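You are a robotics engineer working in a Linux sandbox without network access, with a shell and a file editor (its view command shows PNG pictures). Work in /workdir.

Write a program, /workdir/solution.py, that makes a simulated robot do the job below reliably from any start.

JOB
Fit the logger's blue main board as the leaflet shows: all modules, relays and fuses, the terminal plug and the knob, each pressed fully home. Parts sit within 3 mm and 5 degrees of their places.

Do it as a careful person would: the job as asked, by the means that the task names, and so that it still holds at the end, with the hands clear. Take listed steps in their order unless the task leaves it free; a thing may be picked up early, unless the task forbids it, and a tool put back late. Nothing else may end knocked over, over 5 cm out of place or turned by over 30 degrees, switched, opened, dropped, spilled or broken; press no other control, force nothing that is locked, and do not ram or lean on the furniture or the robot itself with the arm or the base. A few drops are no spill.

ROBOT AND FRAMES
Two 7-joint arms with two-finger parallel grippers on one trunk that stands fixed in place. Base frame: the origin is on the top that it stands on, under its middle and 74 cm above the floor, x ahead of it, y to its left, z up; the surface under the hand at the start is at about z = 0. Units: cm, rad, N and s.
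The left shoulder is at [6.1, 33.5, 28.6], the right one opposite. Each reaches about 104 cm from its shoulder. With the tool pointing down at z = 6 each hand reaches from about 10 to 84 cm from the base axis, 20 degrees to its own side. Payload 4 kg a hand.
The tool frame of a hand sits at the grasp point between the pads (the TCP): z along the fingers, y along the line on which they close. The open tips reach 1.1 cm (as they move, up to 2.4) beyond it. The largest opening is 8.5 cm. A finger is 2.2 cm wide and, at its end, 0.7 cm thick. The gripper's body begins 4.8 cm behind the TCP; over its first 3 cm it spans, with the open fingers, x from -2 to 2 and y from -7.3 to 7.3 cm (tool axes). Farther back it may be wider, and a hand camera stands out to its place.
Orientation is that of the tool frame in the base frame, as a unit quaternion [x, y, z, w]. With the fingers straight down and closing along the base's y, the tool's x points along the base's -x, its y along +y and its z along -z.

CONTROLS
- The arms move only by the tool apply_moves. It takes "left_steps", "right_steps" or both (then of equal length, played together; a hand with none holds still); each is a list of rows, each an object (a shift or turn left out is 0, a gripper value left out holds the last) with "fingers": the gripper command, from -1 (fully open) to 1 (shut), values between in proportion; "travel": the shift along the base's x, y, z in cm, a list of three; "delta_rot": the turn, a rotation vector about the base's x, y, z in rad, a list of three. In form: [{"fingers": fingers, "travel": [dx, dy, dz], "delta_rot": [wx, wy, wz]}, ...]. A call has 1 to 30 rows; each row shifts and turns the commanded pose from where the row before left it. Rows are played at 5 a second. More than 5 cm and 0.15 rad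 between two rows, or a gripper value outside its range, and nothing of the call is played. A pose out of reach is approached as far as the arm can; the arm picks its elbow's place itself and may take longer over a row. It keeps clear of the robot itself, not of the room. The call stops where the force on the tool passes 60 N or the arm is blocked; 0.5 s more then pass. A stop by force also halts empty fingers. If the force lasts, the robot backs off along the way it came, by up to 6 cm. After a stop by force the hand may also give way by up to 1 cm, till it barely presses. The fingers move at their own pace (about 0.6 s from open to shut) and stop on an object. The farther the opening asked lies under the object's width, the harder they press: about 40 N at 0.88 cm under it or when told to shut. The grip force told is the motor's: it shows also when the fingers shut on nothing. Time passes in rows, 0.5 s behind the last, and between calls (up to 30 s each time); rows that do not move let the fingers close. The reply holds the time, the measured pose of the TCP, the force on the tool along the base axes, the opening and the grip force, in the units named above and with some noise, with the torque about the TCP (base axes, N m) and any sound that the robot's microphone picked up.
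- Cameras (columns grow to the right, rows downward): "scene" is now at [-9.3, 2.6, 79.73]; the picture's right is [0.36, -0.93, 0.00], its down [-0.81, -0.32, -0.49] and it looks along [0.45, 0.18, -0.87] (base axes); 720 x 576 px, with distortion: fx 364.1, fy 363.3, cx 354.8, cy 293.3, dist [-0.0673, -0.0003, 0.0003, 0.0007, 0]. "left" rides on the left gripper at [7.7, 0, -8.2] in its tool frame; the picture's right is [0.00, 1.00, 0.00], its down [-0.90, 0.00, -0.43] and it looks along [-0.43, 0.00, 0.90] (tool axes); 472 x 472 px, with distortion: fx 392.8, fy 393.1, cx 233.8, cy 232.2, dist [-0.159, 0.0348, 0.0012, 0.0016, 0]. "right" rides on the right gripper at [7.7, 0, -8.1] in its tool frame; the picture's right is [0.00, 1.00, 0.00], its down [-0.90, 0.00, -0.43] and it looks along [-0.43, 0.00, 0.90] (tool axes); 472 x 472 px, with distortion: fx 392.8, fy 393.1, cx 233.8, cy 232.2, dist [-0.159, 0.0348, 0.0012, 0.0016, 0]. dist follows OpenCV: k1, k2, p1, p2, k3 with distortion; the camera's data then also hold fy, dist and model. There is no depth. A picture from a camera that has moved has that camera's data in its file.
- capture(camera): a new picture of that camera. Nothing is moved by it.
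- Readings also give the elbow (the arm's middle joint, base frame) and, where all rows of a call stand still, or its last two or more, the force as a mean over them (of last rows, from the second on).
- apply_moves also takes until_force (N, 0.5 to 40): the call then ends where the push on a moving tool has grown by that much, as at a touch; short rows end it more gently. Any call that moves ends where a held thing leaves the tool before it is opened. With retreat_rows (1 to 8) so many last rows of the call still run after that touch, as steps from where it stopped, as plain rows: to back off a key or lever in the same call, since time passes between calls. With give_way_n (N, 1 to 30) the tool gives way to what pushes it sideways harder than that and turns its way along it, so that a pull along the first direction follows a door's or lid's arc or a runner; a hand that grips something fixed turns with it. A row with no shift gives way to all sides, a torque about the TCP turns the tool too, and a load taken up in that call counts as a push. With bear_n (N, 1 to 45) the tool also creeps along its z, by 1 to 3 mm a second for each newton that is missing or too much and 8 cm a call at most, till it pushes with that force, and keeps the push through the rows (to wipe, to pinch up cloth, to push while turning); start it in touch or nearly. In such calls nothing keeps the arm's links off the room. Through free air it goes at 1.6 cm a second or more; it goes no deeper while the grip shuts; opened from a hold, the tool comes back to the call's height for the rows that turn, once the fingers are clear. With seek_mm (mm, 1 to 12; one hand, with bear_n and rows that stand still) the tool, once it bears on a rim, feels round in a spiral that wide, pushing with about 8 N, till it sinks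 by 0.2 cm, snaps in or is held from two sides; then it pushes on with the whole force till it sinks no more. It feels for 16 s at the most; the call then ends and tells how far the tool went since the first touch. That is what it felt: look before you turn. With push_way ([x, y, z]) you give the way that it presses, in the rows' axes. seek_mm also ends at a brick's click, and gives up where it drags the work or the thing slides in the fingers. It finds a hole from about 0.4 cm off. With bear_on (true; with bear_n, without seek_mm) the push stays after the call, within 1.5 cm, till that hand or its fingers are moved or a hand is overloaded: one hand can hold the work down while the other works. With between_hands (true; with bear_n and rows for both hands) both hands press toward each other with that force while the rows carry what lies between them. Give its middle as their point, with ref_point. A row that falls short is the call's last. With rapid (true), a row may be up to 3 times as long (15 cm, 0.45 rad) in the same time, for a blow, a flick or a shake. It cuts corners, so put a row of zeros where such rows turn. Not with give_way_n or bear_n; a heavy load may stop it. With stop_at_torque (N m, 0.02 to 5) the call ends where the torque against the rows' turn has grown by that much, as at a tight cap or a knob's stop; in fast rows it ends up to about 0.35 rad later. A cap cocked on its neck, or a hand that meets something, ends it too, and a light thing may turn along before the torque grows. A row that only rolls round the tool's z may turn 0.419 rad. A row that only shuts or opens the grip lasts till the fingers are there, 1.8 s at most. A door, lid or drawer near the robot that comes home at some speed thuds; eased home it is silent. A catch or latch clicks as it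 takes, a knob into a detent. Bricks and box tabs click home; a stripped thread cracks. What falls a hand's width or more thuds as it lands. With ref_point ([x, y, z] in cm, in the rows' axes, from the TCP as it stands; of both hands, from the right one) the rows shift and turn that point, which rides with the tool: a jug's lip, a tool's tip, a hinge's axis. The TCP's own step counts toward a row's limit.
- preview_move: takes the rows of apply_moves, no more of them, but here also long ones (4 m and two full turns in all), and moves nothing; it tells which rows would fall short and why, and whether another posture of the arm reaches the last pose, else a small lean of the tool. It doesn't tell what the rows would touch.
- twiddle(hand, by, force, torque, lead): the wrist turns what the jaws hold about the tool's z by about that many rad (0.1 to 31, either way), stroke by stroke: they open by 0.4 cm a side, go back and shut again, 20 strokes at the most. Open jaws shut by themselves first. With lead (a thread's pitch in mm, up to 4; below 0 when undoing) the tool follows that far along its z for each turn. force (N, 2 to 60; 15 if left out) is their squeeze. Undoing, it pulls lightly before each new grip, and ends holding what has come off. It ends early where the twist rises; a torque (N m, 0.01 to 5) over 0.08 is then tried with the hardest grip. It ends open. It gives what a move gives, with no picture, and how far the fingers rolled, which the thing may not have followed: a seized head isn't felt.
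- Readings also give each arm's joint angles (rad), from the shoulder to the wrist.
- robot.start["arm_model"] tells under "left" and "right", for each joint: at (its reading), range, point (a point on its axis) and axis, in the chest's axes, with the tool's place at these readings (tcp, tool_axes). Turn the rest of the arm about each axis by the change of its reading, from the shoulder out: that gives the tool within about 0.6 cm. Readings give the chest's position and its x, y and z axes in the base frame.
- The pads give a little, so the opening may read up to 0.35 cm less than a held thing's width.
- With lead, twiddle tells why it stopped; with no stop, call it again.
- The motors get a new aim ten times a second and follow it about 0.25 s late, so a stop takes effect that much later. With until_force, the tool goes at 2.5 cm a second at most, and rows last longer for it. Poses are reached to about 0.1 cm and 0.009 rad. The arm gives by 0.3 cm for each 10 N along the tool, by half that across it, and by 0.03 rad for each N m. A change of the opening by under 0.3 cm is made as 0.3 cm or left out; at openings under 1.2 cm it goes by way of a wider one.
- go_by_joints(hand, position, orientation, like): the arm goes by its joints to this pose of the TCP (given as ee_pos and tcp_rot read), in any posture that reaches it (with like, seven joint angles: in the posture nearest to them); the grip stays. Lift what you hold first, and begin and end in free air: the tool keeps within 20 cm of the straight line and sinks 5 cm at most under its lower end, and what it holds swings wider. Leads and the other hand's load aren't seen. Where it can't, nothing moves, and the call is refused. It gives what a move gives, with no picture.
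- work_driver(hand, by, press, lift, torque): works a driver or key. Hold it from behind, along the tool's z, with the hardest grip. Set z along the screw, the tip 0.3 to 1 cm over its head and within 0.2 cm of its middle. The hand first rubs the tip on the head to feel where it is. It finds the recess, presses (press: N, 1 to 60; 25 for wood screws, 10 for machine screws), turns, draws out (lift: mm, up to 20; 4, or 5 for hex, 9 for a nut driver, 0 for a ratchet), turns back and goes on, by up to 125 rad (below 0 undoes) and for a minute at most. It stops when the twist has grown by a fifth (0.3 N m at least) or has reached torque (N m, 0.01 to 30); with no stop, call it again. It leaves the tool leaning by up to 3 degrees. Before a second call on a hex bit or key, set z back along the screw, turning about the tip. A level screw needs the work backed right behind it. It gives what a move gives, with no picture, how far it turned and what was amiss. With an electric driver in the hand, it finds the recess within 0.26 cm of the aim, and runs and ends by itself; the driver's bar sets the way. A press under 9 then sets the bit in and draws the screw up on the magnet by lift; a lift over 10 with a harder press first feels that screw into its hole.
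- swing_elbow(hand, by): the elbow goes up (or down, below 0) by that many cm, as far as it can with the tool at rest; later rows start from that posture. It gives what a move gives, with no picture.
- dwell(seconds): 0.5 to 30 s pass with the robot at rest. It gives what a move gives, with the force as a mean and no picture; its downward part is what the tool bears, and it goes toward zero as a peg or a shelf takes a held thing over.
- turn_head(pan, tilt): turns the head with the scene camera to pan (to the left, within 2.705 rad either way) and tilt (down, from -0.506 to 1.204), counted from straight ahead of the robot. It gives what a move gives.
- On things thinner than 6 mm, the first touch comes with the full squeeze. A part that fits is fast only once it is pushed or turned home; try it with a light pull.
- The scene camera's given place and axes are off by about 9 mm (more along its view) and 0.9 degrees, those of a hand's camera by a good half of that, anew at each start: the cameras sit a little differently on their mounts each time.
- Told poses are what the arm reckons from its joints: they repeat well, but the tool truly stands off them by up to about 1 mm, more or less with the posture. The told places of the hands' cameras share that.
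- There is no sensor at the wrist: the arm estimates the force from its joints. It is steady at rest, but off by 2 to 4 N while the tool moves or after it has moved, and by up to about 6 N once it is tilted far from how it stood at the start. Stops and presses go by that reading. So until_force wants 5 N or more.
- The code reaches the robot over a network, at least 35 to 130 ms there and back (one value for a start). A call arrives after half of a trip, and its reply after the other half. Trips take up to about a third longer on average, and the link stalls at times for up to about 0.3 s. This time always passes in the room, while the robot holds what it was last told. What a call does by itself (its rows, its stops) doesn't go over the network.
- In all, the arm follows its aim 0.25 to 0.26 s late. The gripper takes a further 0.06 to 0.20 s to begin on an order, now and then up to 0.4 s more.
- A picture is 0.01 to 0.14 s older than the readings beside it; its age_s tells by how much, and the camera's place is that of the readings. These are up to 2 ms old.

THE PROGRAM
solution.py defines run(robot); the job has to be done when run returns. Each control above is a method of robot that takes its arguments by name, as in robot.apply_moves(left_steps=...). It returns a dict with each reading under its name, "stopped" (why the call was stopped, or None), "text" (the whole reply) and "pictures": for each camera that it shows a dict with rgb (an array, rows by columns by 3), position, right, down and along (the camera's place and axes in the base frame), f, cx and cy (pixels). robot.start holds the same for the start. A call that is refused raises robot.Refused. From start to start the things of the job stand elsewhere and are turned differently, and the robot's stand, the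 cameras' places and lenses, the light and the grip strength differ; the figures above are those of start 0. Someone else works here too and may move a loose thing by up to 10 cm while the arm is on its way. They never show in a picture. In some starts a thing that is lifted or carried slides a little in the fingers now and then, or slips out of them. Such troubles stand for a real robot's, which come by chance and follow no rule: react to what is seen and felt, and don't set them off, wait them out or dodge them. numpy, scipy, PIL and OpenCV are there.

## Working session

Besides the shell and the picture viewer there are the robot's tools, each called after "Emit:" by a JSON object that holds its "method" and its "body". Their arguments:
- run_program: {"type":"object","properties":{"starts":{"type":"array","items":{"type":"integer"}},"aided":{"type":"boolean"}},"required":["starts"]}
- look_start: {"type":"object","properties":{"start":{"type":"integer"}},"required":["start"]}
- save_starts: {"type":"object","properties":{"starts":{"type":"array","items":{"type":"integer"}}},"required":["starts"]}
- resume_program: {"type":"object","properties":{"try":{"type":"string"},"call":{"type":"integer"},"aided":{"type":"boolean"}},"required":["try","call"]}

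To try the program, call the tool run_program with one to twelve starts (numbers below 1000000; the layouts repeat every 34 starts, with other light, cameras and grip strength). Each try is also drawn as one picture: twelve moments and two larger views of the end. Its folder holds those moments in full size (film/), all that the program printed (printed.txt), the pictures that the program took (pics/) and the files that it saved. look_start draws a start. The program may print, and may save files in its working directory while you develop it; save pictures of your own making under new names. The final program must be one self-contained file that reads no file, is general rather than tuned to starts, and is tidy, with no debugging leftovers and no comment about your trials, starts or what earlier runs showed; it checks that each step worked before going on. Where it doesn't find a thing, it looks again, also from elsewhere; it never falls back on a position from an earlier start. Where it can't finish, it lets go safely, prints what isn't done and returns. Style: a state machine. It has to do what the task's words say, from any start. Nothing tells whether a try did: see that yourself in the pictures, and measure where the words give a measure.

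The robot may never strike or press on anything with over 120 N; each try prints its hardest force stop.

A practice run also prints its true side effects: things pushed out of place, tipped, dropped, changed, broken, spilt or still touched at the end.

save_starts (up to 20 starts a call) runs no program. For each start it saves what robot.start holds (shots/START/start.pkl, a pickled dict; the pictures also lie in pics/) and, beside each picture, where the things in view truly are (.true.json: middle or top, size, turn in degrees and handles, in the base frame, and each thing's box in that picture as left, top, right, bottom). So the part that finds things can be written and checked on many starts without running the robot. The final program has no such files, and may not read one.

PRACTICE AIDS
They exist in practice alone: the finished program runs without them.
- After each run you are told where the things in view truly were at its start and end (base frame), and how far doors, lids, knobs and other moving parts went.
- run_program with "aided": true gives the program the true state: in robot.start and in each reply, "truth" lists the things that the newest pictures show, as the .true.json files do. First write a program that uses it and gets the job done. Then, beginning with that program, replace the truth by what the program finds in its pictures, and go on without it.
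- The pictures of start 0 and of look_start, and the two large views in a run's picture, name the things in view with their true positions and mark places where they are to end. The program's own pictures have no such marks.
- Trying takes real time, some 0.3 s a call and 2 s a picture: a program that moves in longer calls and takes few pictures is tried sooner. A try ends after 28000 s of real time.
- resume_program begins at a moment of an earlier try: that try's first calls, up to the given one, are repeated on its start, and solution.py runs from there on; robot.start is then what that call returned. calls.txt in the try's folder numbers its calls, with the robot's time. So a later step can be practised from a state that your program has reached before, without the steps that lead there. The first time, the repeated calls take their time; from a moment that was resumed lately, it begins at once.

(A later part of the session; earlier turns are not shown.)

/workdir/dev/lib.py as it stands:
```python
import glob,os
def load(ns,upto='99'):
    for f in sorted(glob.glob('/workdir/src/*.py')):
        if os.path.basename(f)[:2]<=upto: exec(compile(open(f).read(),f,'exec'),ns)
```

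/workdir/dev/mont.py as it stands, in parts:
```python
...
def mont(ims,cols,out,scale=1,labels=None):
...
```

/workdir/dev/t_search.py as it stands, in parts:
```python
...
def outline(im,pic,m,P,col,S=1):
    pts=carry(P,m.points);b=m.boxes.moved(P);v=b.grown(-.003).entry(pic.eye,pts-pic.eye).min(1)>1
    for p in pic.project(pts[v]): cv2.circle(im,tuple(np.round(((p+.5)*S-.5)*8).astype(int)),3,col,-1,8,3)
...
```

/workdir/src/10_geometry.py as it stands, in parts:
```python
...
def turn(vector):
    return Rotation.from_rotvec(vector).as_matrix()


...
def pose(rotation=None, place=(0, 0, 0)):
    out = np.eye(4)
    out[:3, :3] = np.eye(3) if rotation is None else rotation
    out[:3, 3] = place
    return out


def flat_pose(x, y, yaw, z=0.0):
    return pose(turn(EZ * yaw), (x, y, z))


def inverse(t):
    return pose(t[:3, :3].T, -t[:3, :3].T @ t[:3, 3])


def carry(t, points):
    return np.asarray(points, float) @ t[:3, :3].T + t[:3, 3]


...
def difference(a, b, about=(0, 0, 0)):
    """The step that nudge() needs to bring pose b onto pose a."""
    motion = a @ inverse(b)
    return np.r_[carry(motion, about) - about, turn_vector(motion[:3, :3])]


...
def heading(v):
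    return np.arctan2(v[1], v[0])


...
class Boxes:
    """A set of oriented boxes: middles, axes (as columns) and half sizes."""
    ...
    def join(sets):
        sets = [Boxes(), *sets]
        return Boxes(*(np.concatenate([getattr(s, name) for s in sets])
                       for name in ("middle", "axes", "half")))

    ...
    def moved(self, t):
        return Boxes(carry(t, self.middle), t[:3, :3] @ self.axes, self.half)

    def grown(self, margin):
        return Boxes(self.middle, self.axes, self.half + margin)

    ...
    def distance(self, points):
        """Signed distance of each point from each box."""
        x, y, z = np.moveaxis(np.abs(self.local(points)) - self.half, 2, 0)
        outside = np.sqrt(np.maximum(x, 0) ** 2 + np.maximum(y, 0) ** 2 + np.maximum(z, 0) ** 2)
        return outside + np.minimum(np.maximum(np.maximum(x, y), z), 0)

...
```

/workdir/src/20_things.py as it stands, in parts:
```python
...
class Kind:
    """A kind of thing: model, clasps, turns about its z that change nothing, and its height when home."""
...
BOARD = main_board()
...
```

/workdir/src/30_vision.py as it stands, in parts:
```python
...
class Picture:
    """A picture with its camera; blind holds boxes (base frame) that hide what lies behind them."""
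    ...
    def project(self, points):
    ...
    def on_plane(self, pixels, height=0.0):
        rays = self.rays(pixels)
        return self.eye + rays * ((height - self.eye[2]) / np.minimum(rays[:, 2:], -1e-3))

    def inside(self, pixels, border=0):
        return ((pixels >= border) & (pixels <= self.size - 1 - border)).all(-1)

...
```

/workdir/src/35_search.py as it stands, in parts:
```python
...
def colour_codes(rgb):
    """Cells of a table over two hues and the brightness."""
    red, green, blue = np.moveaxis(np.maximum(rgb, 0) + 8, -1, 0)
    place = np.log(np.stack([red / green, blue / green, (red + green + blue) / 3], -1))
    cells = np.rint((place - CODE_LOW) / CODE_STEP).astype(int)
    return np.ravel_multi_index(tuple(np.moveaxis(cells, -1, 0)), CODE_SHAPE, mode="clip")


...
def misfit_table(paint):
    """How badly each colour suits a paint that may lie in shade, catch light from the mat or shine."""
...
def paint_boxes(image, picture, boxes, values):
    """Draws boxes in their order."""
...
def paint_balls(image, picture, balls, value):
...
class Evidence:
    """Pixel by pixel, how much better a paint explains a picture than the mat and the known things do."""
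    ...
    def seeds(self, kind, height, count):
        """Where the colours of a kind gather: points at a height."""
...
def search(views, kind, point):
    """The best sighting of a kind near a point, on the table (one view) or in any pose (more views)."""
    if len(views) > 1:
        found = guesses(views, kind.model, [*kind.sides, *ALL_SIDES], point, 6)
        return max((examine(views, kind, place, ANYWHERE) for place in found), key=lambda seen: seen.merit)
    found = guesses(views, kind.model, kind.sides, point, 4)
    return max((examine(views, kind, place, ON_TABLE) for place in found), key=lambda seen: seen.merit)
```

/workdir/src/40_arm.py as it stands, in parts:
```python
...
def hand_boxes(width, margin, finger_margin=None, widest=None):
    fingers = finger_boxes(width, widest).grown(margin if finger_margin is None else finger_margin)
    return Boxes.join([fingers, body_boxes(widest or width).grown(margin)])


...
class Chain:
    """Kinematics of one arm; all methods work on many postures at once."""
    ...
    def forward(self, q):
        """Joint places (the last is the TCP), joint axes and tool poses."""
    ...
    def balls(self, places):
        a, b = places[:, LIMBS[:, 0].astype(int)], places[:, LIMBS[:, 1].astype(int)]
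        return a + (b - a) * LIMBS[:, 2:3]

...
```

View /workdir/viz/a.png

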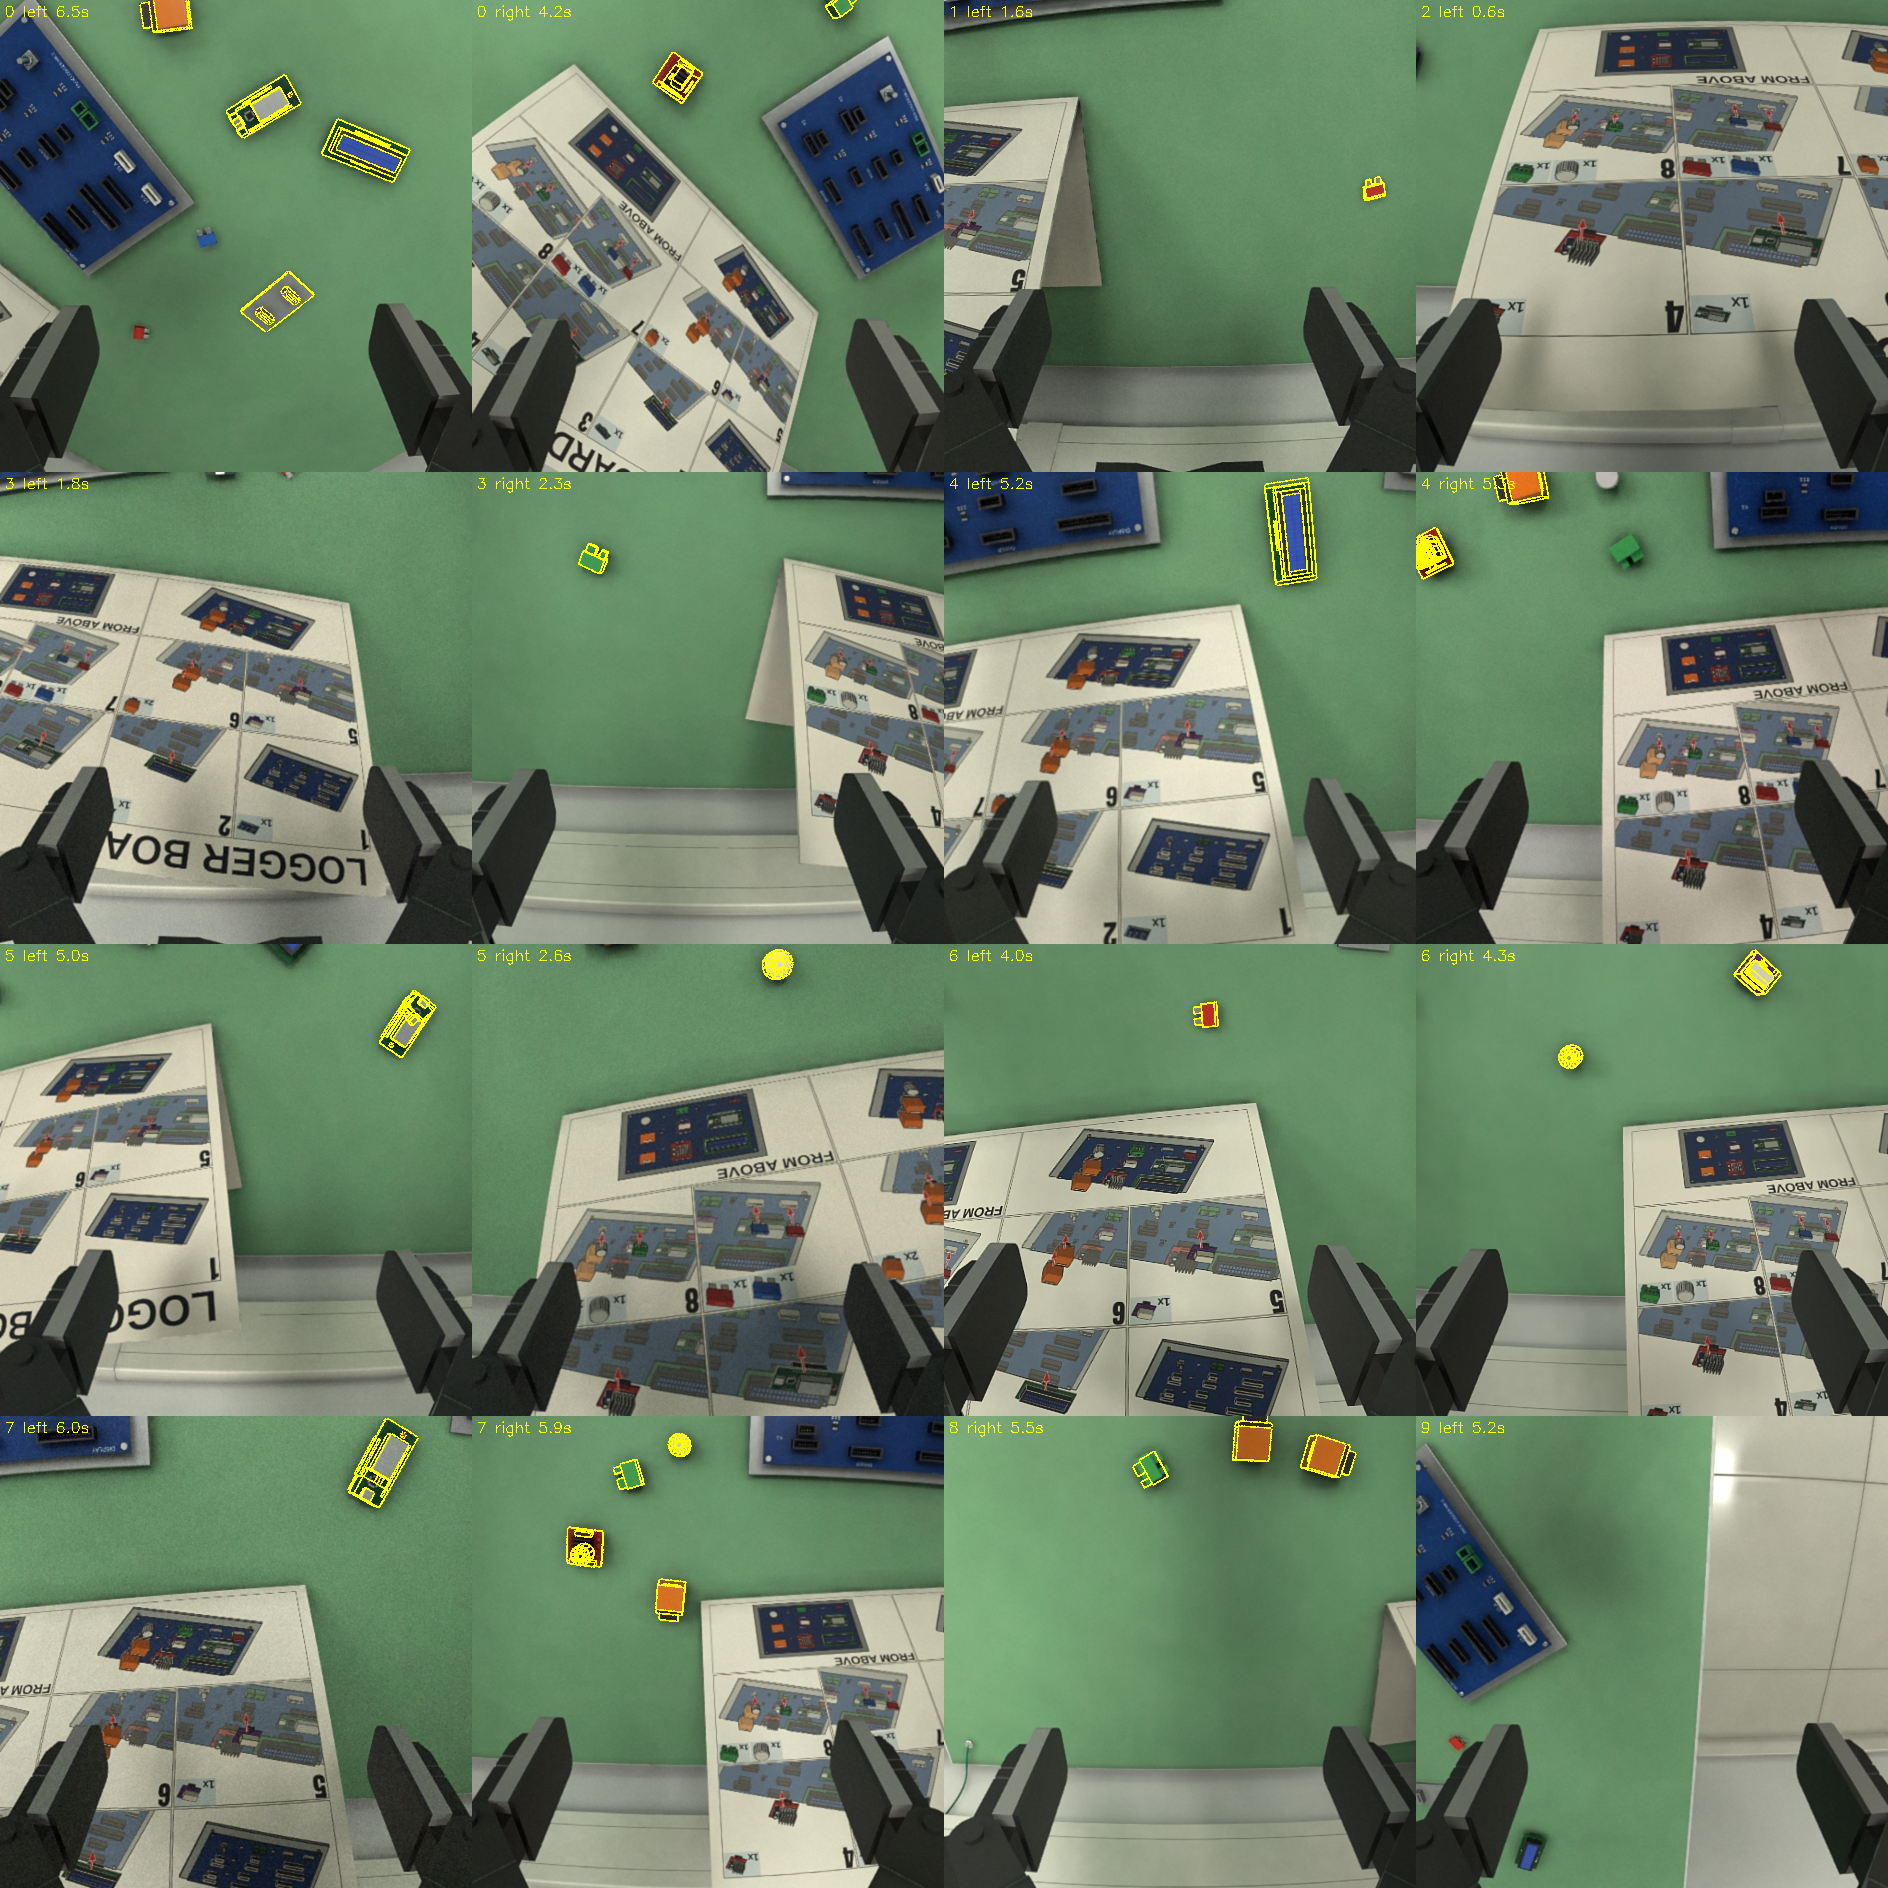

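View /workdir/viz/map.png

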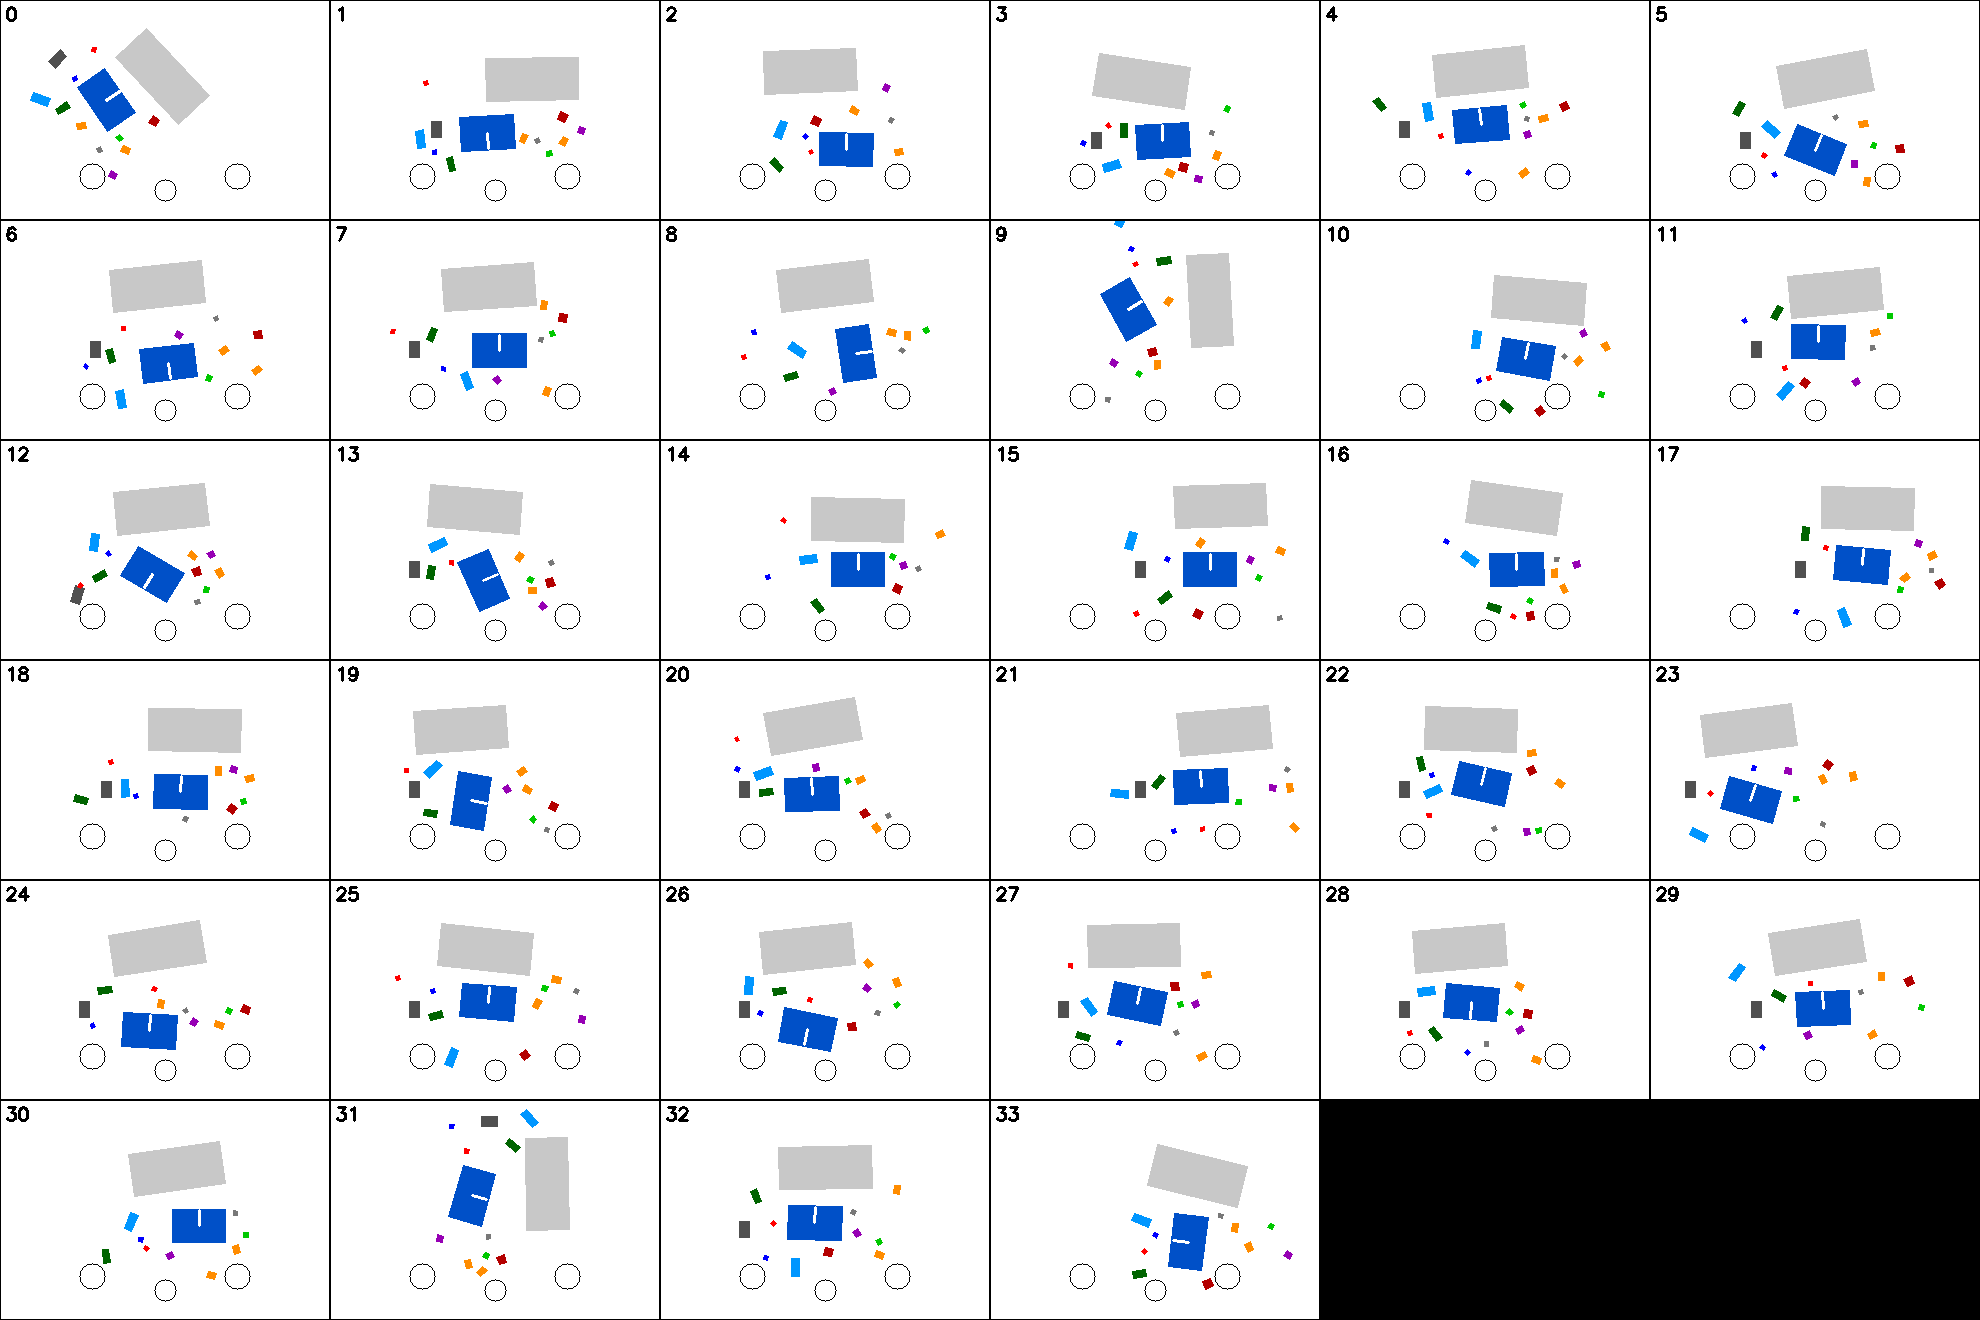

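View /workdir/start0/pics/000_scene.png

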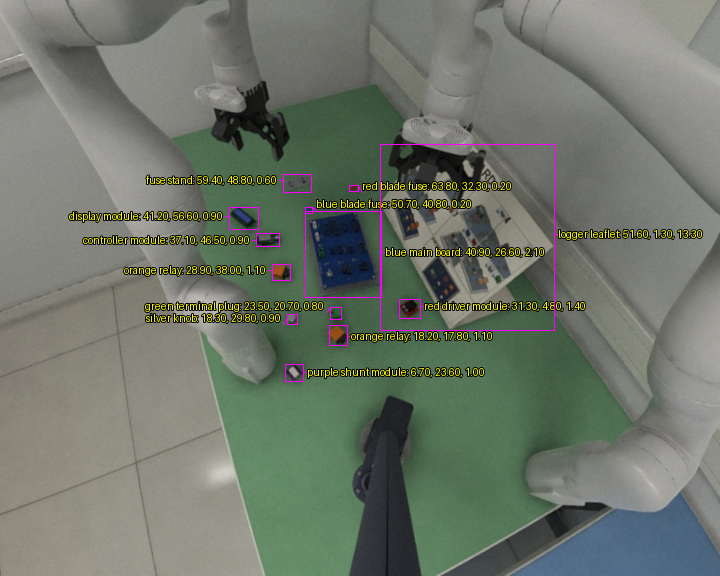

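```bash
cd /workdir; cat dev/mont.py dev/base.py | head -80; python3 - <<'E'
import pickle,sys
sys.path.insert(0,'dev')
from mont import mont
ims=[];lab=[]
for r in ('009_start4','005_start1','008_start7'):
    try: L=pickle.load(open('runs/%s/log.pkl'%r,'rb'))
    except Exception as e: print(r,e);continue
    for i,e in enumerate(L):
        if e[1]=='scene': ims.append(e[2]['rgb']);lab.append('%s %d %s'%(r,i,e[0]))
for n in (9,31,15,33,23,10):
    ims.append(pickle.load(open('shots/%d/start.pkl'%n,'rb'))['pictures']['scene']['rgb']);lab.append(str(n))
print(lab)
mont(ims[:12],3,'viz/a.png',.9,lab)
E
```

```text
import sys,pickle,cv2,numpy as np
def mont(ims,cols,out,scale=1,labels=None):
    ims=[cv2.resize(i,None,fx=scale,fy=scale,interpolation=cv2.INTER_CUBIC) if scale!=1 else i.copy() for i in ims]
    H=max(i.shape[0] for i in ims);W=max(i.shape[1] for i in ims)
    ims=[np.pad(i,((0,H-i.shape[0]),(0,W-i.shape[1]),(0,0))) for i in ims]
    if labels:
        for i,l in zip(ims,labels): cv2.putText(i,str(l),(4,16),0,.5,(255,255,0),1)
    while len(ims)%cols: ims.append(ims[0]*0)
    cv2.imwrite(out,np.vstack([np.hstack(ims[i:i+cols]) for i in range(0,len(ims),cols)])[:,:,::-1])
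import numpy as np, pickle, time
from scipy.spatial.transform import Rotation as Rot
def Rz(a): return Rot.from_rotvec([0,0,a]).as_matrix()
DOWN=np.diag([-1.,1,-1])
CAMP=np.array([7.7,0,-8.2]); CAMR=np.array([[0,1,0],[-.9028,0,-.4302],[-.4302,0,.9028]]).T
def look_pose(target,along,down_hint,dist):
    a=np.array(along,float);a/=np.linalg.norm(a)
    d=np.array(down_hint,float);d-=a*(d@a);d/=np.linalg.norm(d)
    r=np.cross(d,a); Rc=np.stack([r,d,a],1); R=Rc@CAMR.T
    R=Rot.from_matrix(R).as_matrix()
    return np.array(target)-a*dist-R@CAMP,R
class B:
    def __init__(s,robot):
        s.r=robot;s.last=robot.start;s.log=[]
    def pose(s,h): return np.array(s.last[h+'_ee_pos']),Rot.from_quat(s.last[h+'_tcp_rot']).as_matrix()
    def move(s,h,p,R=None,f=None,step=4.,rstep=.14,**kw):
        p0,R0=s.pose(h)
        if R is None:R=R0
        d=np.array(p)-p0;w=Rot.from_matrix(R@R0.T).as_rotvec()
        n=max(1,int(np.ceil(max(np.linalg.norm(d)/step,np.linalg.norm(w)/rstep))))
        row={'travel':(d/n).tolist(),'delta_rot':(w/n).tolist()}
        if f is not None: row['fingers']=f
        k=n
        while k>0:
            s.last=s.r.apply_moves(**{h+'_steps':[row]*min(k,30)},**kw);k-=30
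            if s.last['stopped']: print('STOP',s.last['stopped']);break
        p1,R1=s.pose(h)
        print(h,'->',np.round(p,2),'err',np.round(p1-p,2),np.round(Rot.from_matrix(R1@R.T).as_rotvec(),3),'t',s.last['time'],'pics',list(s.last.get('pictures',{})))
        return s.last
    def cap(s,c,tag=''):
        o=s.r.capture(camera=c); s.log.append((tag,c,o)); return o
    def save(s,n='log.pkl'): pickle.dump(s.log,open(n,'wb'))
['009_start4 47 scene', '009_start4 48 scene', '009_start4 49 scene', '9', '31', '15', '33', '23', '10']
```

View /workdir/viz/a.png

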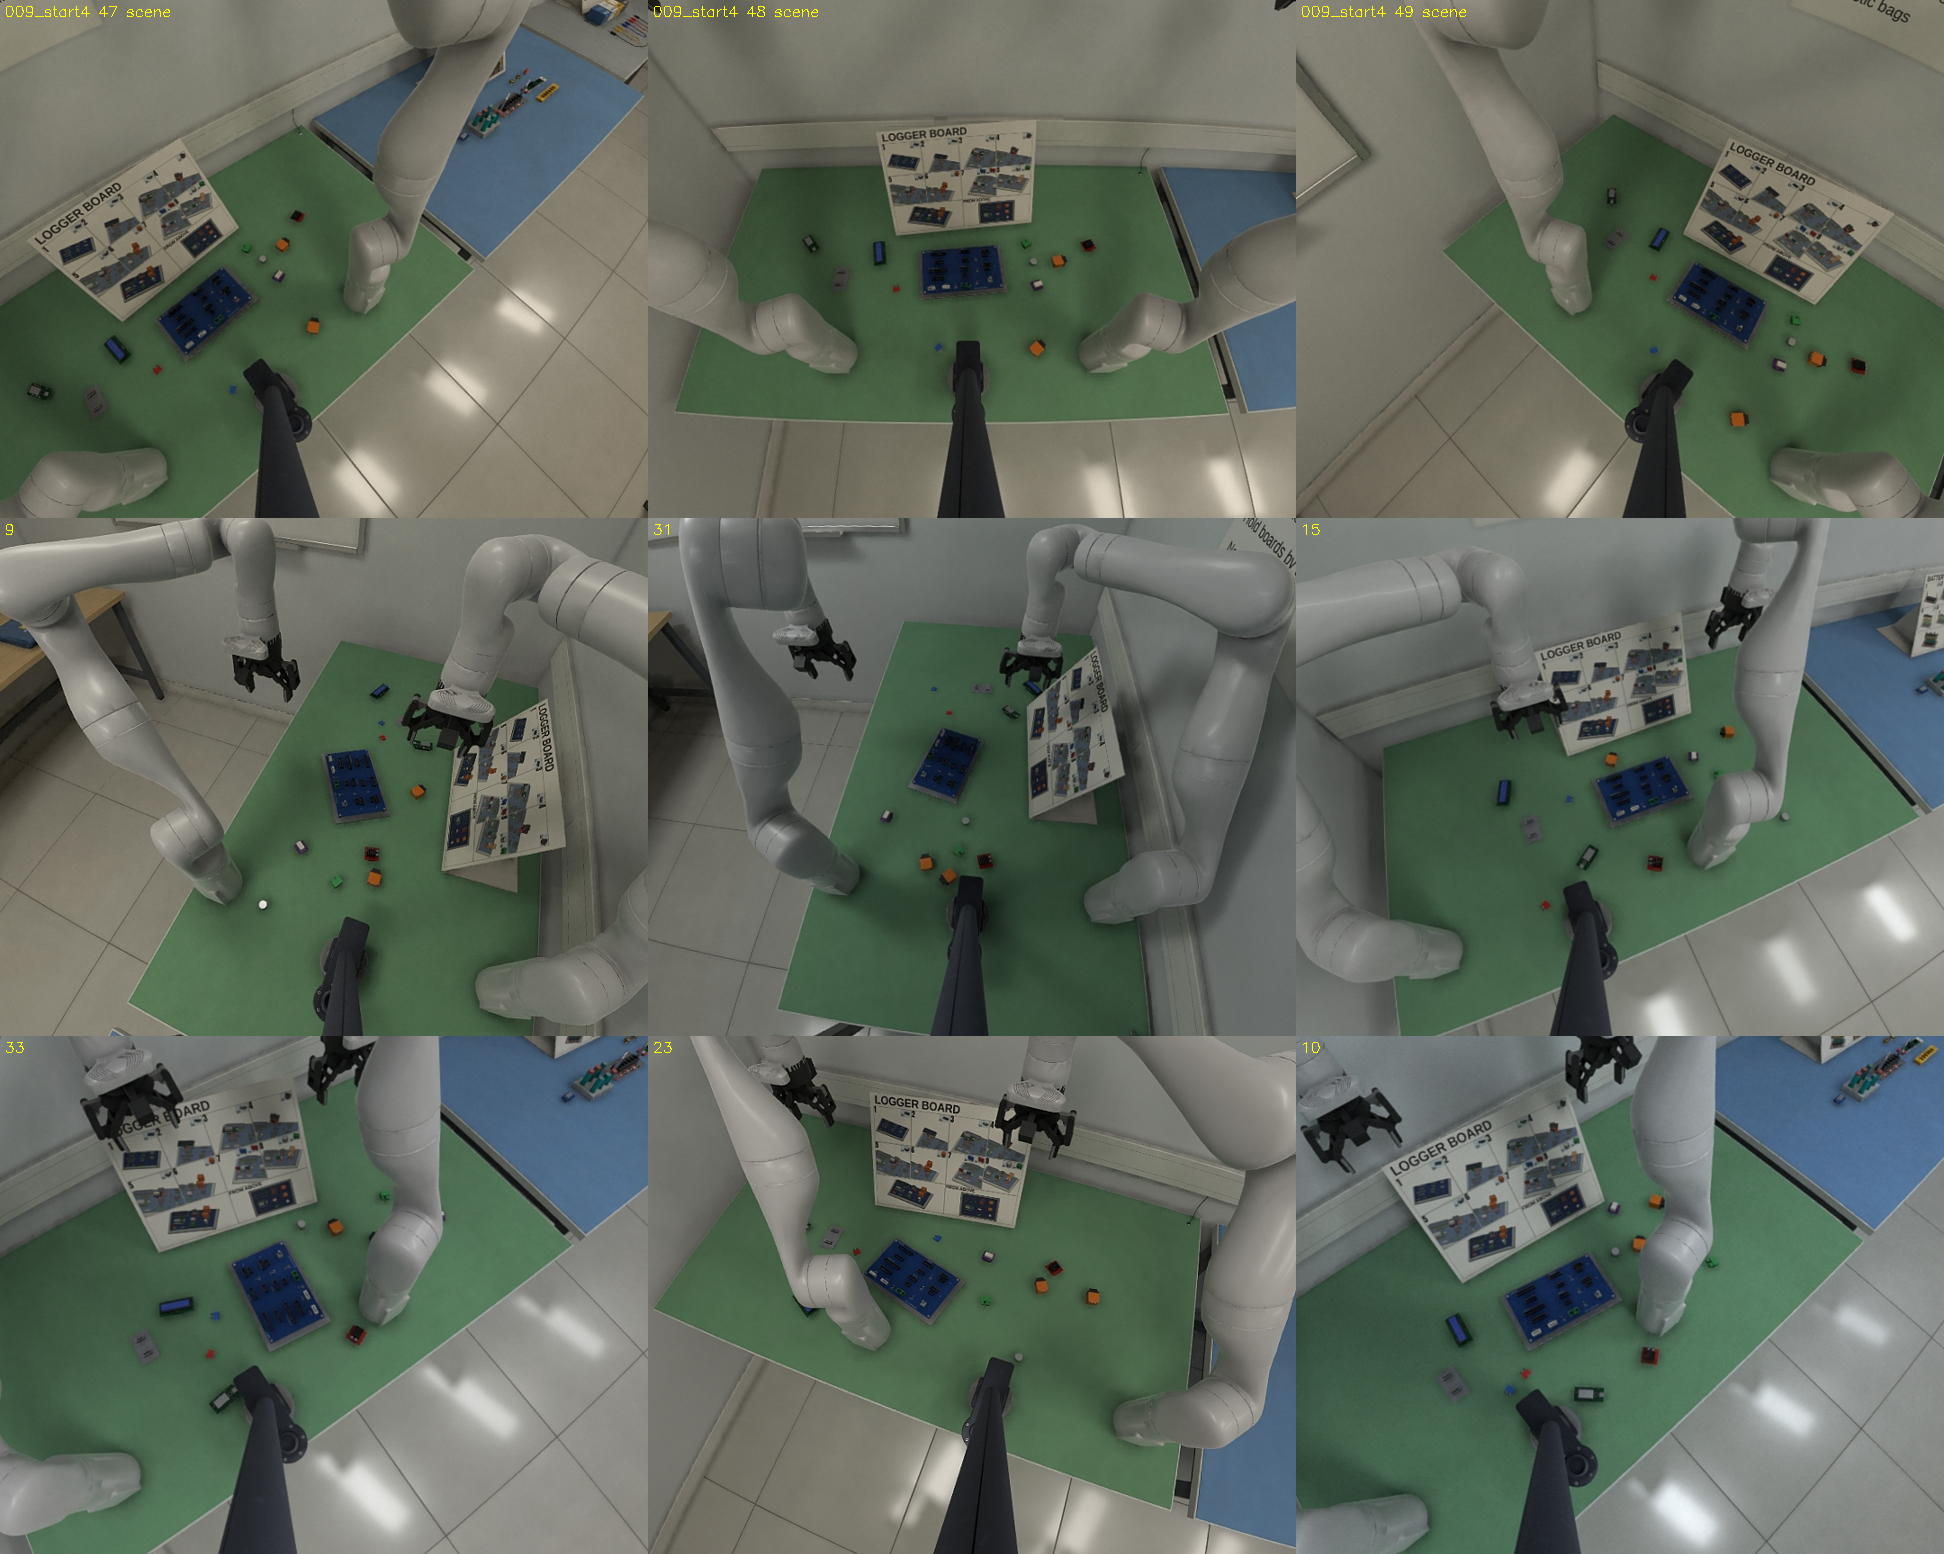

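```bash
cd /workdir; cat > src/45_room.py <<'E'
# ---------------------------------------------------------------------------- the room, from the head camera

CELLS = np.stack(np.meshgrid(np.arange(-60.0, 131), np.arange(-115.0, 116), [0.0], indexing="ij"), -1)[:, :, 0]
LEAFLET_FACE = pose(turn(EX * 0.95), (0, -9.65, 0))
LEAFLET = Boxes.of([(-21, 21, 0, 33, -17, 0)]).moved(LEAFLET_FACE)


def mat_mask(picture):
    return misfit_table(PAINTS.index("mat"))[colour_codes(picture.smooth)] < 1.8


def lookup(picture, image, points):
    """An image's values where points show in the picture, and 0 for points outside it."""
    pixels = np.rint(picture.project(points)).astype(int)
    column, row = np.moveaxis(np.clip(pixels, 0, picture.size - 1), -1, 0)
    return image[row, column] * picture.inside(pixels)


class Table:
    """The rectangle of the mat."""

    def __init__(self, pictures):
        self.pictures = pictures
        mat = np.any([lookup(picture, mat_mask(picture), CELLS) for picture in pictures], axis=0)
        mat = cv2.morphologyEx(mat.astype(np.uint8), cv2.MORPH_OPEN, np.ones((3, 3), np.uint8))
        _, labels, stats, _ = cv2.connectedComponentsWithStats(mat)
        mat = (mat > 0) & (stats[labels, cv2.CC_STAT_AREA] > 120)
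        (x, y), size, angle = cv2.minAreaRect(CELLS[mat][:, :2].astype(np.float32))
        self.place, self.half = flat_pose(x, y, np.radians(angle)), np.array(size) / 2 + 0.5

    def inset(self, points):
        """How far inside the table's edges points lie."""
        return (self.half - np.abs(carry(inverse(self.place), points)[..., :2])).min(-1)

    def mask(self, picture, border):
        """The pixels that show the table top."""
        steps = np.stack(np.meshgrid(*(np.arange(2, size, 4.0) for size in picture.size)), -1)
        inset = self.inset(picture.on_plane(steps)).reshape(steps.shape[:2])
        return cv2.resize(inset.clip(-20, 20), tuple(picture.size.tolist())) > border

    def walls(self, leaflet):
        """Each edge counts as a wall with a duct, but for the front and any that has a coloured top beyond it."""
        spans = []
        for quarter in range(4):
            frame = self.place @ flat_pose(0, 0, quarter * np.pi / 2)
            edge, length = np.roll(self.half, quarter)
            if leaflet is not None and frame[:3, 0] @ leaflet[:3, 1] < -0.7:
                continue
            beyond = carry(frame, [(edge + x, y * length, 0) for x in (10, 14, 18) for y in np.linspace(-0.9, 0.9, 20)])
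            tinted = np.any([lookup(picture, np.ptp(picture.smooth, axis=2) > 0.35 * picture.smooth.max(2), beyond)
                             for picture in self.pictures], axis=0)
            edge += 20 * (tinted.mean() > 0.3)
            spans.append(Boxes.of([(edge - 0.5, edge + 50, -200, 200, 0, 200),
                                   (edge - 6, edge + 50, -200, 200, 0, 22)]).moved(frame))
        return Boxes.join(spans)


def find_leaflet(picture, seen, table, before=None):
    """The pose in which the leaflet's face best covers what is not mat; None if none does."""
    cover = np.where(mat_mask(picture), -1.0, 1.0).astype(np.float32) * seen
    across, up = np.linspace(-19.5, 19.5, 9), np.linspace(1.5, 31.5, 7)
    face = carry(LEAFLET_FACE, [(x, y, 0) for x in across for y in up])

    def scores(places, gap):
        blurred = cv2.GaussianBlur(cover, (0, 0), 2.5 * gap)
        inner, outer = (carry(LEAFLET_FACE, [(x, side, 0) for x in across]
                              + [(x * (21 - side), y, 0) for x in (-1, 1) for y in up]) for side in (gap, -gap))
        points, signs = np.vstack([face, inner, outer]), np.repeat((1, 1.5, -1.5), (len(face), len(inner), len(outer)))
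        placed = points @ turn(places[:, 2:] * EZ).transpose(0, 2, 1) + places[:, None] * (1, 1, 0)
        return lookup(picture, blurred, placed) @ signs

    if before is None:
        spots = CELLS[::4, ::4][table.inset(CELLS[::4, ::4]) > 6]
        spots = spots[lookup(picture, cover, spots + 13 * EZ) >= 0]
        facing = np.arctan2(*(spots - picture.eye)[:, 1::-1].T) - np.pi / 2
        places = np.vstack([np.c_[spots[:, :2], facing + yaw] for yaw in np.linspace(-1.4, 1.4, 15)])
    else:
        places = np.array([(*before[:2, 3], heading(before[:3, 0]))]) \
            + np.array(list(itertools.product(np.arange(-12, 13, 3), np.arange(-12, 13, 3), (-0.2, 0, 0.2))))
    steps = np.array(list(itertools.product((0, -1, 1), repeat=3))) * (1, 1, 0.05)
    for size, keep in ((2.5, 12), (2.0, 8), (1.5, 6), (1.0, 4), (1.0, 2), (0.5, 1), (0.5, 1), (0.3, 1)):
        best = places[np.argsort(-scores(places, max(size, 0.6)))[:keep]]
        places = (best[:, None] + size * steps).reshape(-1, 3)
    return flat_pose(*best[0]) if scores(best, 1.0)[0] > 30 else None
E
cat >> src/20_things.py <<'E'
BOARD_KIND = Kind(BOARD)
BOARD_KIND.sides, BOARD_KIND.telling = [EZ], [PAINTS.index("board")]
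E
cat > dev/t_room.py <<'E'
import sys,pickle,time;sys.path.insert(0,'/workdir/dev')
import lib;lib.load(globals(),'49')
from mont import mont
from t_search import outline
np.set_printoptions(precision=2,suppress=True,linewidth=170)
ALL=pickle.load(open('/workdir/dev/allt.pkl','rb'))
def true(n,key):
    t=[t for t in ALL[n] if key in t['name']][0];return flat_pose(*t['centre'][:2],np.radians(t['yaw']))
ims=[];lab=[];out={}
for n in eval(sys.argv[1]):
    s=pickle.load(open('/workdir/shots/%d/start.pkl'%n,'rb'));t0=time.time()
    pic=Picture(s['pictures']['scene']);tb=Table([pic]);hid=np.zeros(pic.size[::-1],np.uint8)
    paint_balls(hid,pic,MAST[:-8]+(0,0,0,1),1)
    for h in('left','right'):
        C=Chain(s['arm_model'][h],np.array(s['chest position']));P,_,T=C.forward(s[h+'_joint angles'])
        paint_balls(hid,pic,np.vstack([np.c_[C.balls(P)[0],LIMBS[:,3]],C.column])+(0,0,0,1),1);paint_boxes(hid,pic,hand_boxes(8.5,1).moved(T[0]),1)
    seen=(hid==0)&tb.mask(pic,1.5);ev=Evidence(pic,seen);t1=time.time()
    b=max((search([ev],BOARD_KIND,p) for p in ev.seeds(BOARD_KIND,1.8,2)),key=lambda s:s.gain);t2=time.time()
    h2=np.zeros_like(hid);paint_boxes(h2,pic,BOARD.hull.grown(.7).moved(b.place),1)
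    L=find_leaflet(pic,seen&(h2==0),tb);t3=time.time()
    d=lambda a,b:difference(a,b,b[:3,3])[[0,1,5]]*(1,1,57.3)
    W=tb.walls(L);out[n]=(tb.place,tb.half,W)
    print(n,'half',tb.half,'board',d(b.place,true(n,'main board')),'g %.0f q %.2f s %.2f'%(b.gain,b.quality,b.support),'leaf',L if L is None else d(L,true(n,'leaflet')),len(W)//2,W[::2].distance([(6,33,30),(6,-33,30)]).min(1),'%.1f %.1f %.1f'%(t1-t0,t2-t1,t3-t2))
    im=np.clip(pic.rgb*np.where(seen,1,.5)[...,None],0,255).astype(np.uint8);outline(im,pic,BOARD,b.place,(255,255,0))
    if L is not None: cv2.polylines(im,[np.rint(pic.project(carry(L@LEAFLET_FACE,[(-21,0,0),(21,0,0),(21,33,0),(-21,33,0)]))).astype(np.int32)],True,(255,0,0))
    ims.append(im);lab.append(n)
mont(ims[:12],4,'/workdir/viz/a.png',.7,lab)
pickle.dump({k:(v[0],v[1]) for k,v in out.items()},open('/workdir/dev/tables.pkl','wb'))
E
python3 dev/t_room.py "[0,9,31,15,33,23,10,14,1,11,12,2]+[n for n in range(34) if n not in [0,9,31,15,33,23,10,14,1,11,12,2]]"
```

```text
0 half [71.2 41.1] board [ 1.75  0.23 -0.75] g 778 q 0.84 s 0.73 leaf [ 0.9  -0.8  -0.33] 3 [50.62  4.68] 0.3 2.2 0.2
9 half [41.1  70.65] board [ 0.59  0.18 -0.47] g 791 q 0.84 s 0.82 leaf [ -4.3   -2.   165.68] 3 [ 7.41 30.78] 0.1 1.9 0.2
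31 half [40.5 69. ] board [-1.01  1.76  0.82] g 784 q 0.83 s 0.67 leaf [-2.7   2.2   0.31] 3 [31.  6.] 0.1 1.9 0.1
15 half [70.66 40.3 ] board [-1.25  0.26 -0.12] g 836 q 0.84 s 0.71 leaf [-1.8   0.3  -0.94] 3 [12.17 62.53] 0.1 2.0 0.2
33 half [40. 69.] board [-0.22  1.43  0.12] g 878 q 0.85 s 0.75 leaf [-0.3   1.3   0.72] 3 [22. 64.] 0.1 1.8 0.2
23 half [68.  39.5] board [-1.24 -0.09  0.8 ] g 737 q 0.63 s 0.52 leaf [-2.3  -0.1  -0.35] 3 [59. 10.] 0.1 1.9 0.2
10 half [70.  41.5] board [0.81 1.09 0.07] g 894 q 0.87 s 0.74 leaf [1.2  1.1  0.27] 3 [18. 62.] 0.1 1.7 0.2
14 half [70.5 41. ] board [ 0.55  0.02 -0.4 ] g 849 q 0.85 s 0.83 leaf [ 0.5  -0.6  -0.91] 3 [21. 66.] 0.1 1.9 0.2
1 half [70. 41.] board [-0.17 -0.13 -0.15] g 890 q 0.88 s 0.73 leaf [-0.4  -0.6  -0.14] 3 [31. 42.] 0.1 1.7 0.2
11 half [69.  40.5] board [-1.13  1.22 -0.29] g 887 q 0.85 s 0.79 leaf [-0.7   1.4  -2.45] 3 [33. 58.] 0.1 1.6 0.1
12 half [41.23 69.99] board [1.83 0.24 1.42] g 855 q 0.84 s 0.72 leaf [2.1  0.8  1.31] 3 [40.56 52.45] 0.1 2.0 0.2
2 half [41.  69.5] board [ 1.   -2.06 -0.2 ] g 879 q 0.81 s 0.79 leaf [ 1.  -2.2 -0.1] 3 [33. 59.] 0.1 2.3 0.2
3 half [69.5 40.5] board [ 0.79 -0.11  0.05] g 861 q 0.85 s 0.79 leaf [0.6  0.   0.64] 3 [31. 61.] 0.1 2.2 0.2
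4 half [68.  39.5] board [-0.96 -0.04  0.36] g 803 q 0.79 s 0.59 leaf [-1.3   0.    0.52] 3 [39. 50.] 0.1 2.3 0.2
5 half [41.35 70.65] board [-0.03 -0.38  1.25] g 861 q 0.79 s 0.83 leaf [ 0.4   0.3  -0.12] 3 [36.38 37.92] 0.1 2.1 0.2
6 half [42.  71.5] board [ 0.73  0.24 -0.48] g 854 q 0.83 s 0.63 leaf [ 1.9   1.   -0.34] 3 [38. 58.] 0.1 1.7 0.2
7 half [69. 40.] board [-1.6  -1.62  0.09] g 850 q 0.84 s 0.68 leaf [-2.3  -1.9   1.14] 3 [38. 33.] 0.1 1.5 0.1
8 half [69.  40.5] board [ 0.05 -0.95  0.55] g 835 q 0.84 s 0.71 leaf [-0.3  -0.9   1.31] 3 [28. 63.] 0.1 1.7 0.1
13 half [69.5 40.5] board [ 0.84 -0.21 -0.  ] g 875 q 0.80 s 0.75 leaf [ 0.6  -0.1  -0.49] 3 [41. 51.] 0.1 2.0 0.2
16 half [69.76 41.11] board [-0.13 -0.67 -0.07] g 872 q 0.87 s 0.82 leaf [ 0.1  -0.8  -0.06] 3 [19.99 52.54] 0.1 1.6 0.2
17 half [41.52 71.01] board [0.16 1.28 0.54] g 845 q 0.86 s 0.83 leaf [0.3  0.5  1.06] 3 [13.74 65.78] 0.1 1.5 0.1
18 half [41.  69.5] board [ 1.16 -0.41 -0.78] g 861 q 0.86 s 0.82 leaf [ 1.   -0.5  -1.42] 3 [31. 41.] 0.1 1.3 0.1
19 half [69.5 40.5] board [0.19 0.35 0.17] g 901 q 0.86 s 0.81 leaf [ 0.3   0.4  -0.12] 3 [42. 30.] 0.1 2.2 0.2
20 half [71. 42.] board [ 0.11  0.31 -0.61] g 854 q 0.85 s 0.64 leaf [ 0.9   1.   -0.09] 3 [43. 52.] 0.1 1.6 0.2
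21 half [40.69 69.69] board [-0.51  1.06  0.24] g 834 q 0.84 s 0.68 leaf [-0.6   1.2  -0.33] 3 [11.92 64.61] 0.1 1.9 0.2
22 half [70.37 41.53] board [ 1.66 -1.68 -1.01] g 860 q 0.86 s 0.82 leaf [ 2.2  -1.9  -0.41] 3 [40.27 53.48] 0.1 2.2 0.2
24 half [41.56 70.61] board [-0.19 -1.56  0.87] g 834 q 0.77 s 0.71 leaf [-0.1  -0.6  -0.05] 3 [39.18 55.03] 0.1 1.7 0.1
25 half [69.5 39.5] board [-1.68 -0.4   0.1 ] g 800 q 0.80 s 0.65 leaf [-1.8  -0.3  -0.59] 3 [41. 51.] 0.1 1.7 0.1
26 half [69. 41.] board [ 0.59  2.25 -0.41] g 888 q 0.78 s 0.73 leaf [0.3  2.5  0.32] 3 [44. 27.] 0.1 1.6 0.1
27 half [42.37 70.91] board [0.63 1.71 0.7 ] g 854 q 0.86 s 0.75 leaf [1.1  3.   1.17] 3 [49.19 25.65] 0.1 1.9 0.2
28 half [69.  40.5] board [-1.23  0.67 -1.19] g 836 q 0.81 s 0.68 leaf [-1.8   0.6  -1.93] 3 [42. 49.] 0.1 2.2 0.1
29 half [69.5 40.5] board [-0.42 -0.95  0.08] g 849 q 0.85 s 0.72 leaf [-0.7  -0.8  -1.38] 3 [30. 62.] 0.1 1.7 0.2
30 half [42.  70.5] board [ 2.35  0.11 -0.64] g 827 q 0.84 s 0.68 leaf [3.1  1.   0.04] 3 [32. 62.] 0.1 2.3 0.2
32 half [69.6  40.88] board [ 0.2   0.16 -0.45] g 838 q 0.84 s 0.74 leaf [ 0.   0.2 -0.5] 3 [41.69 50.51] 0.1 1.9 0.1
```

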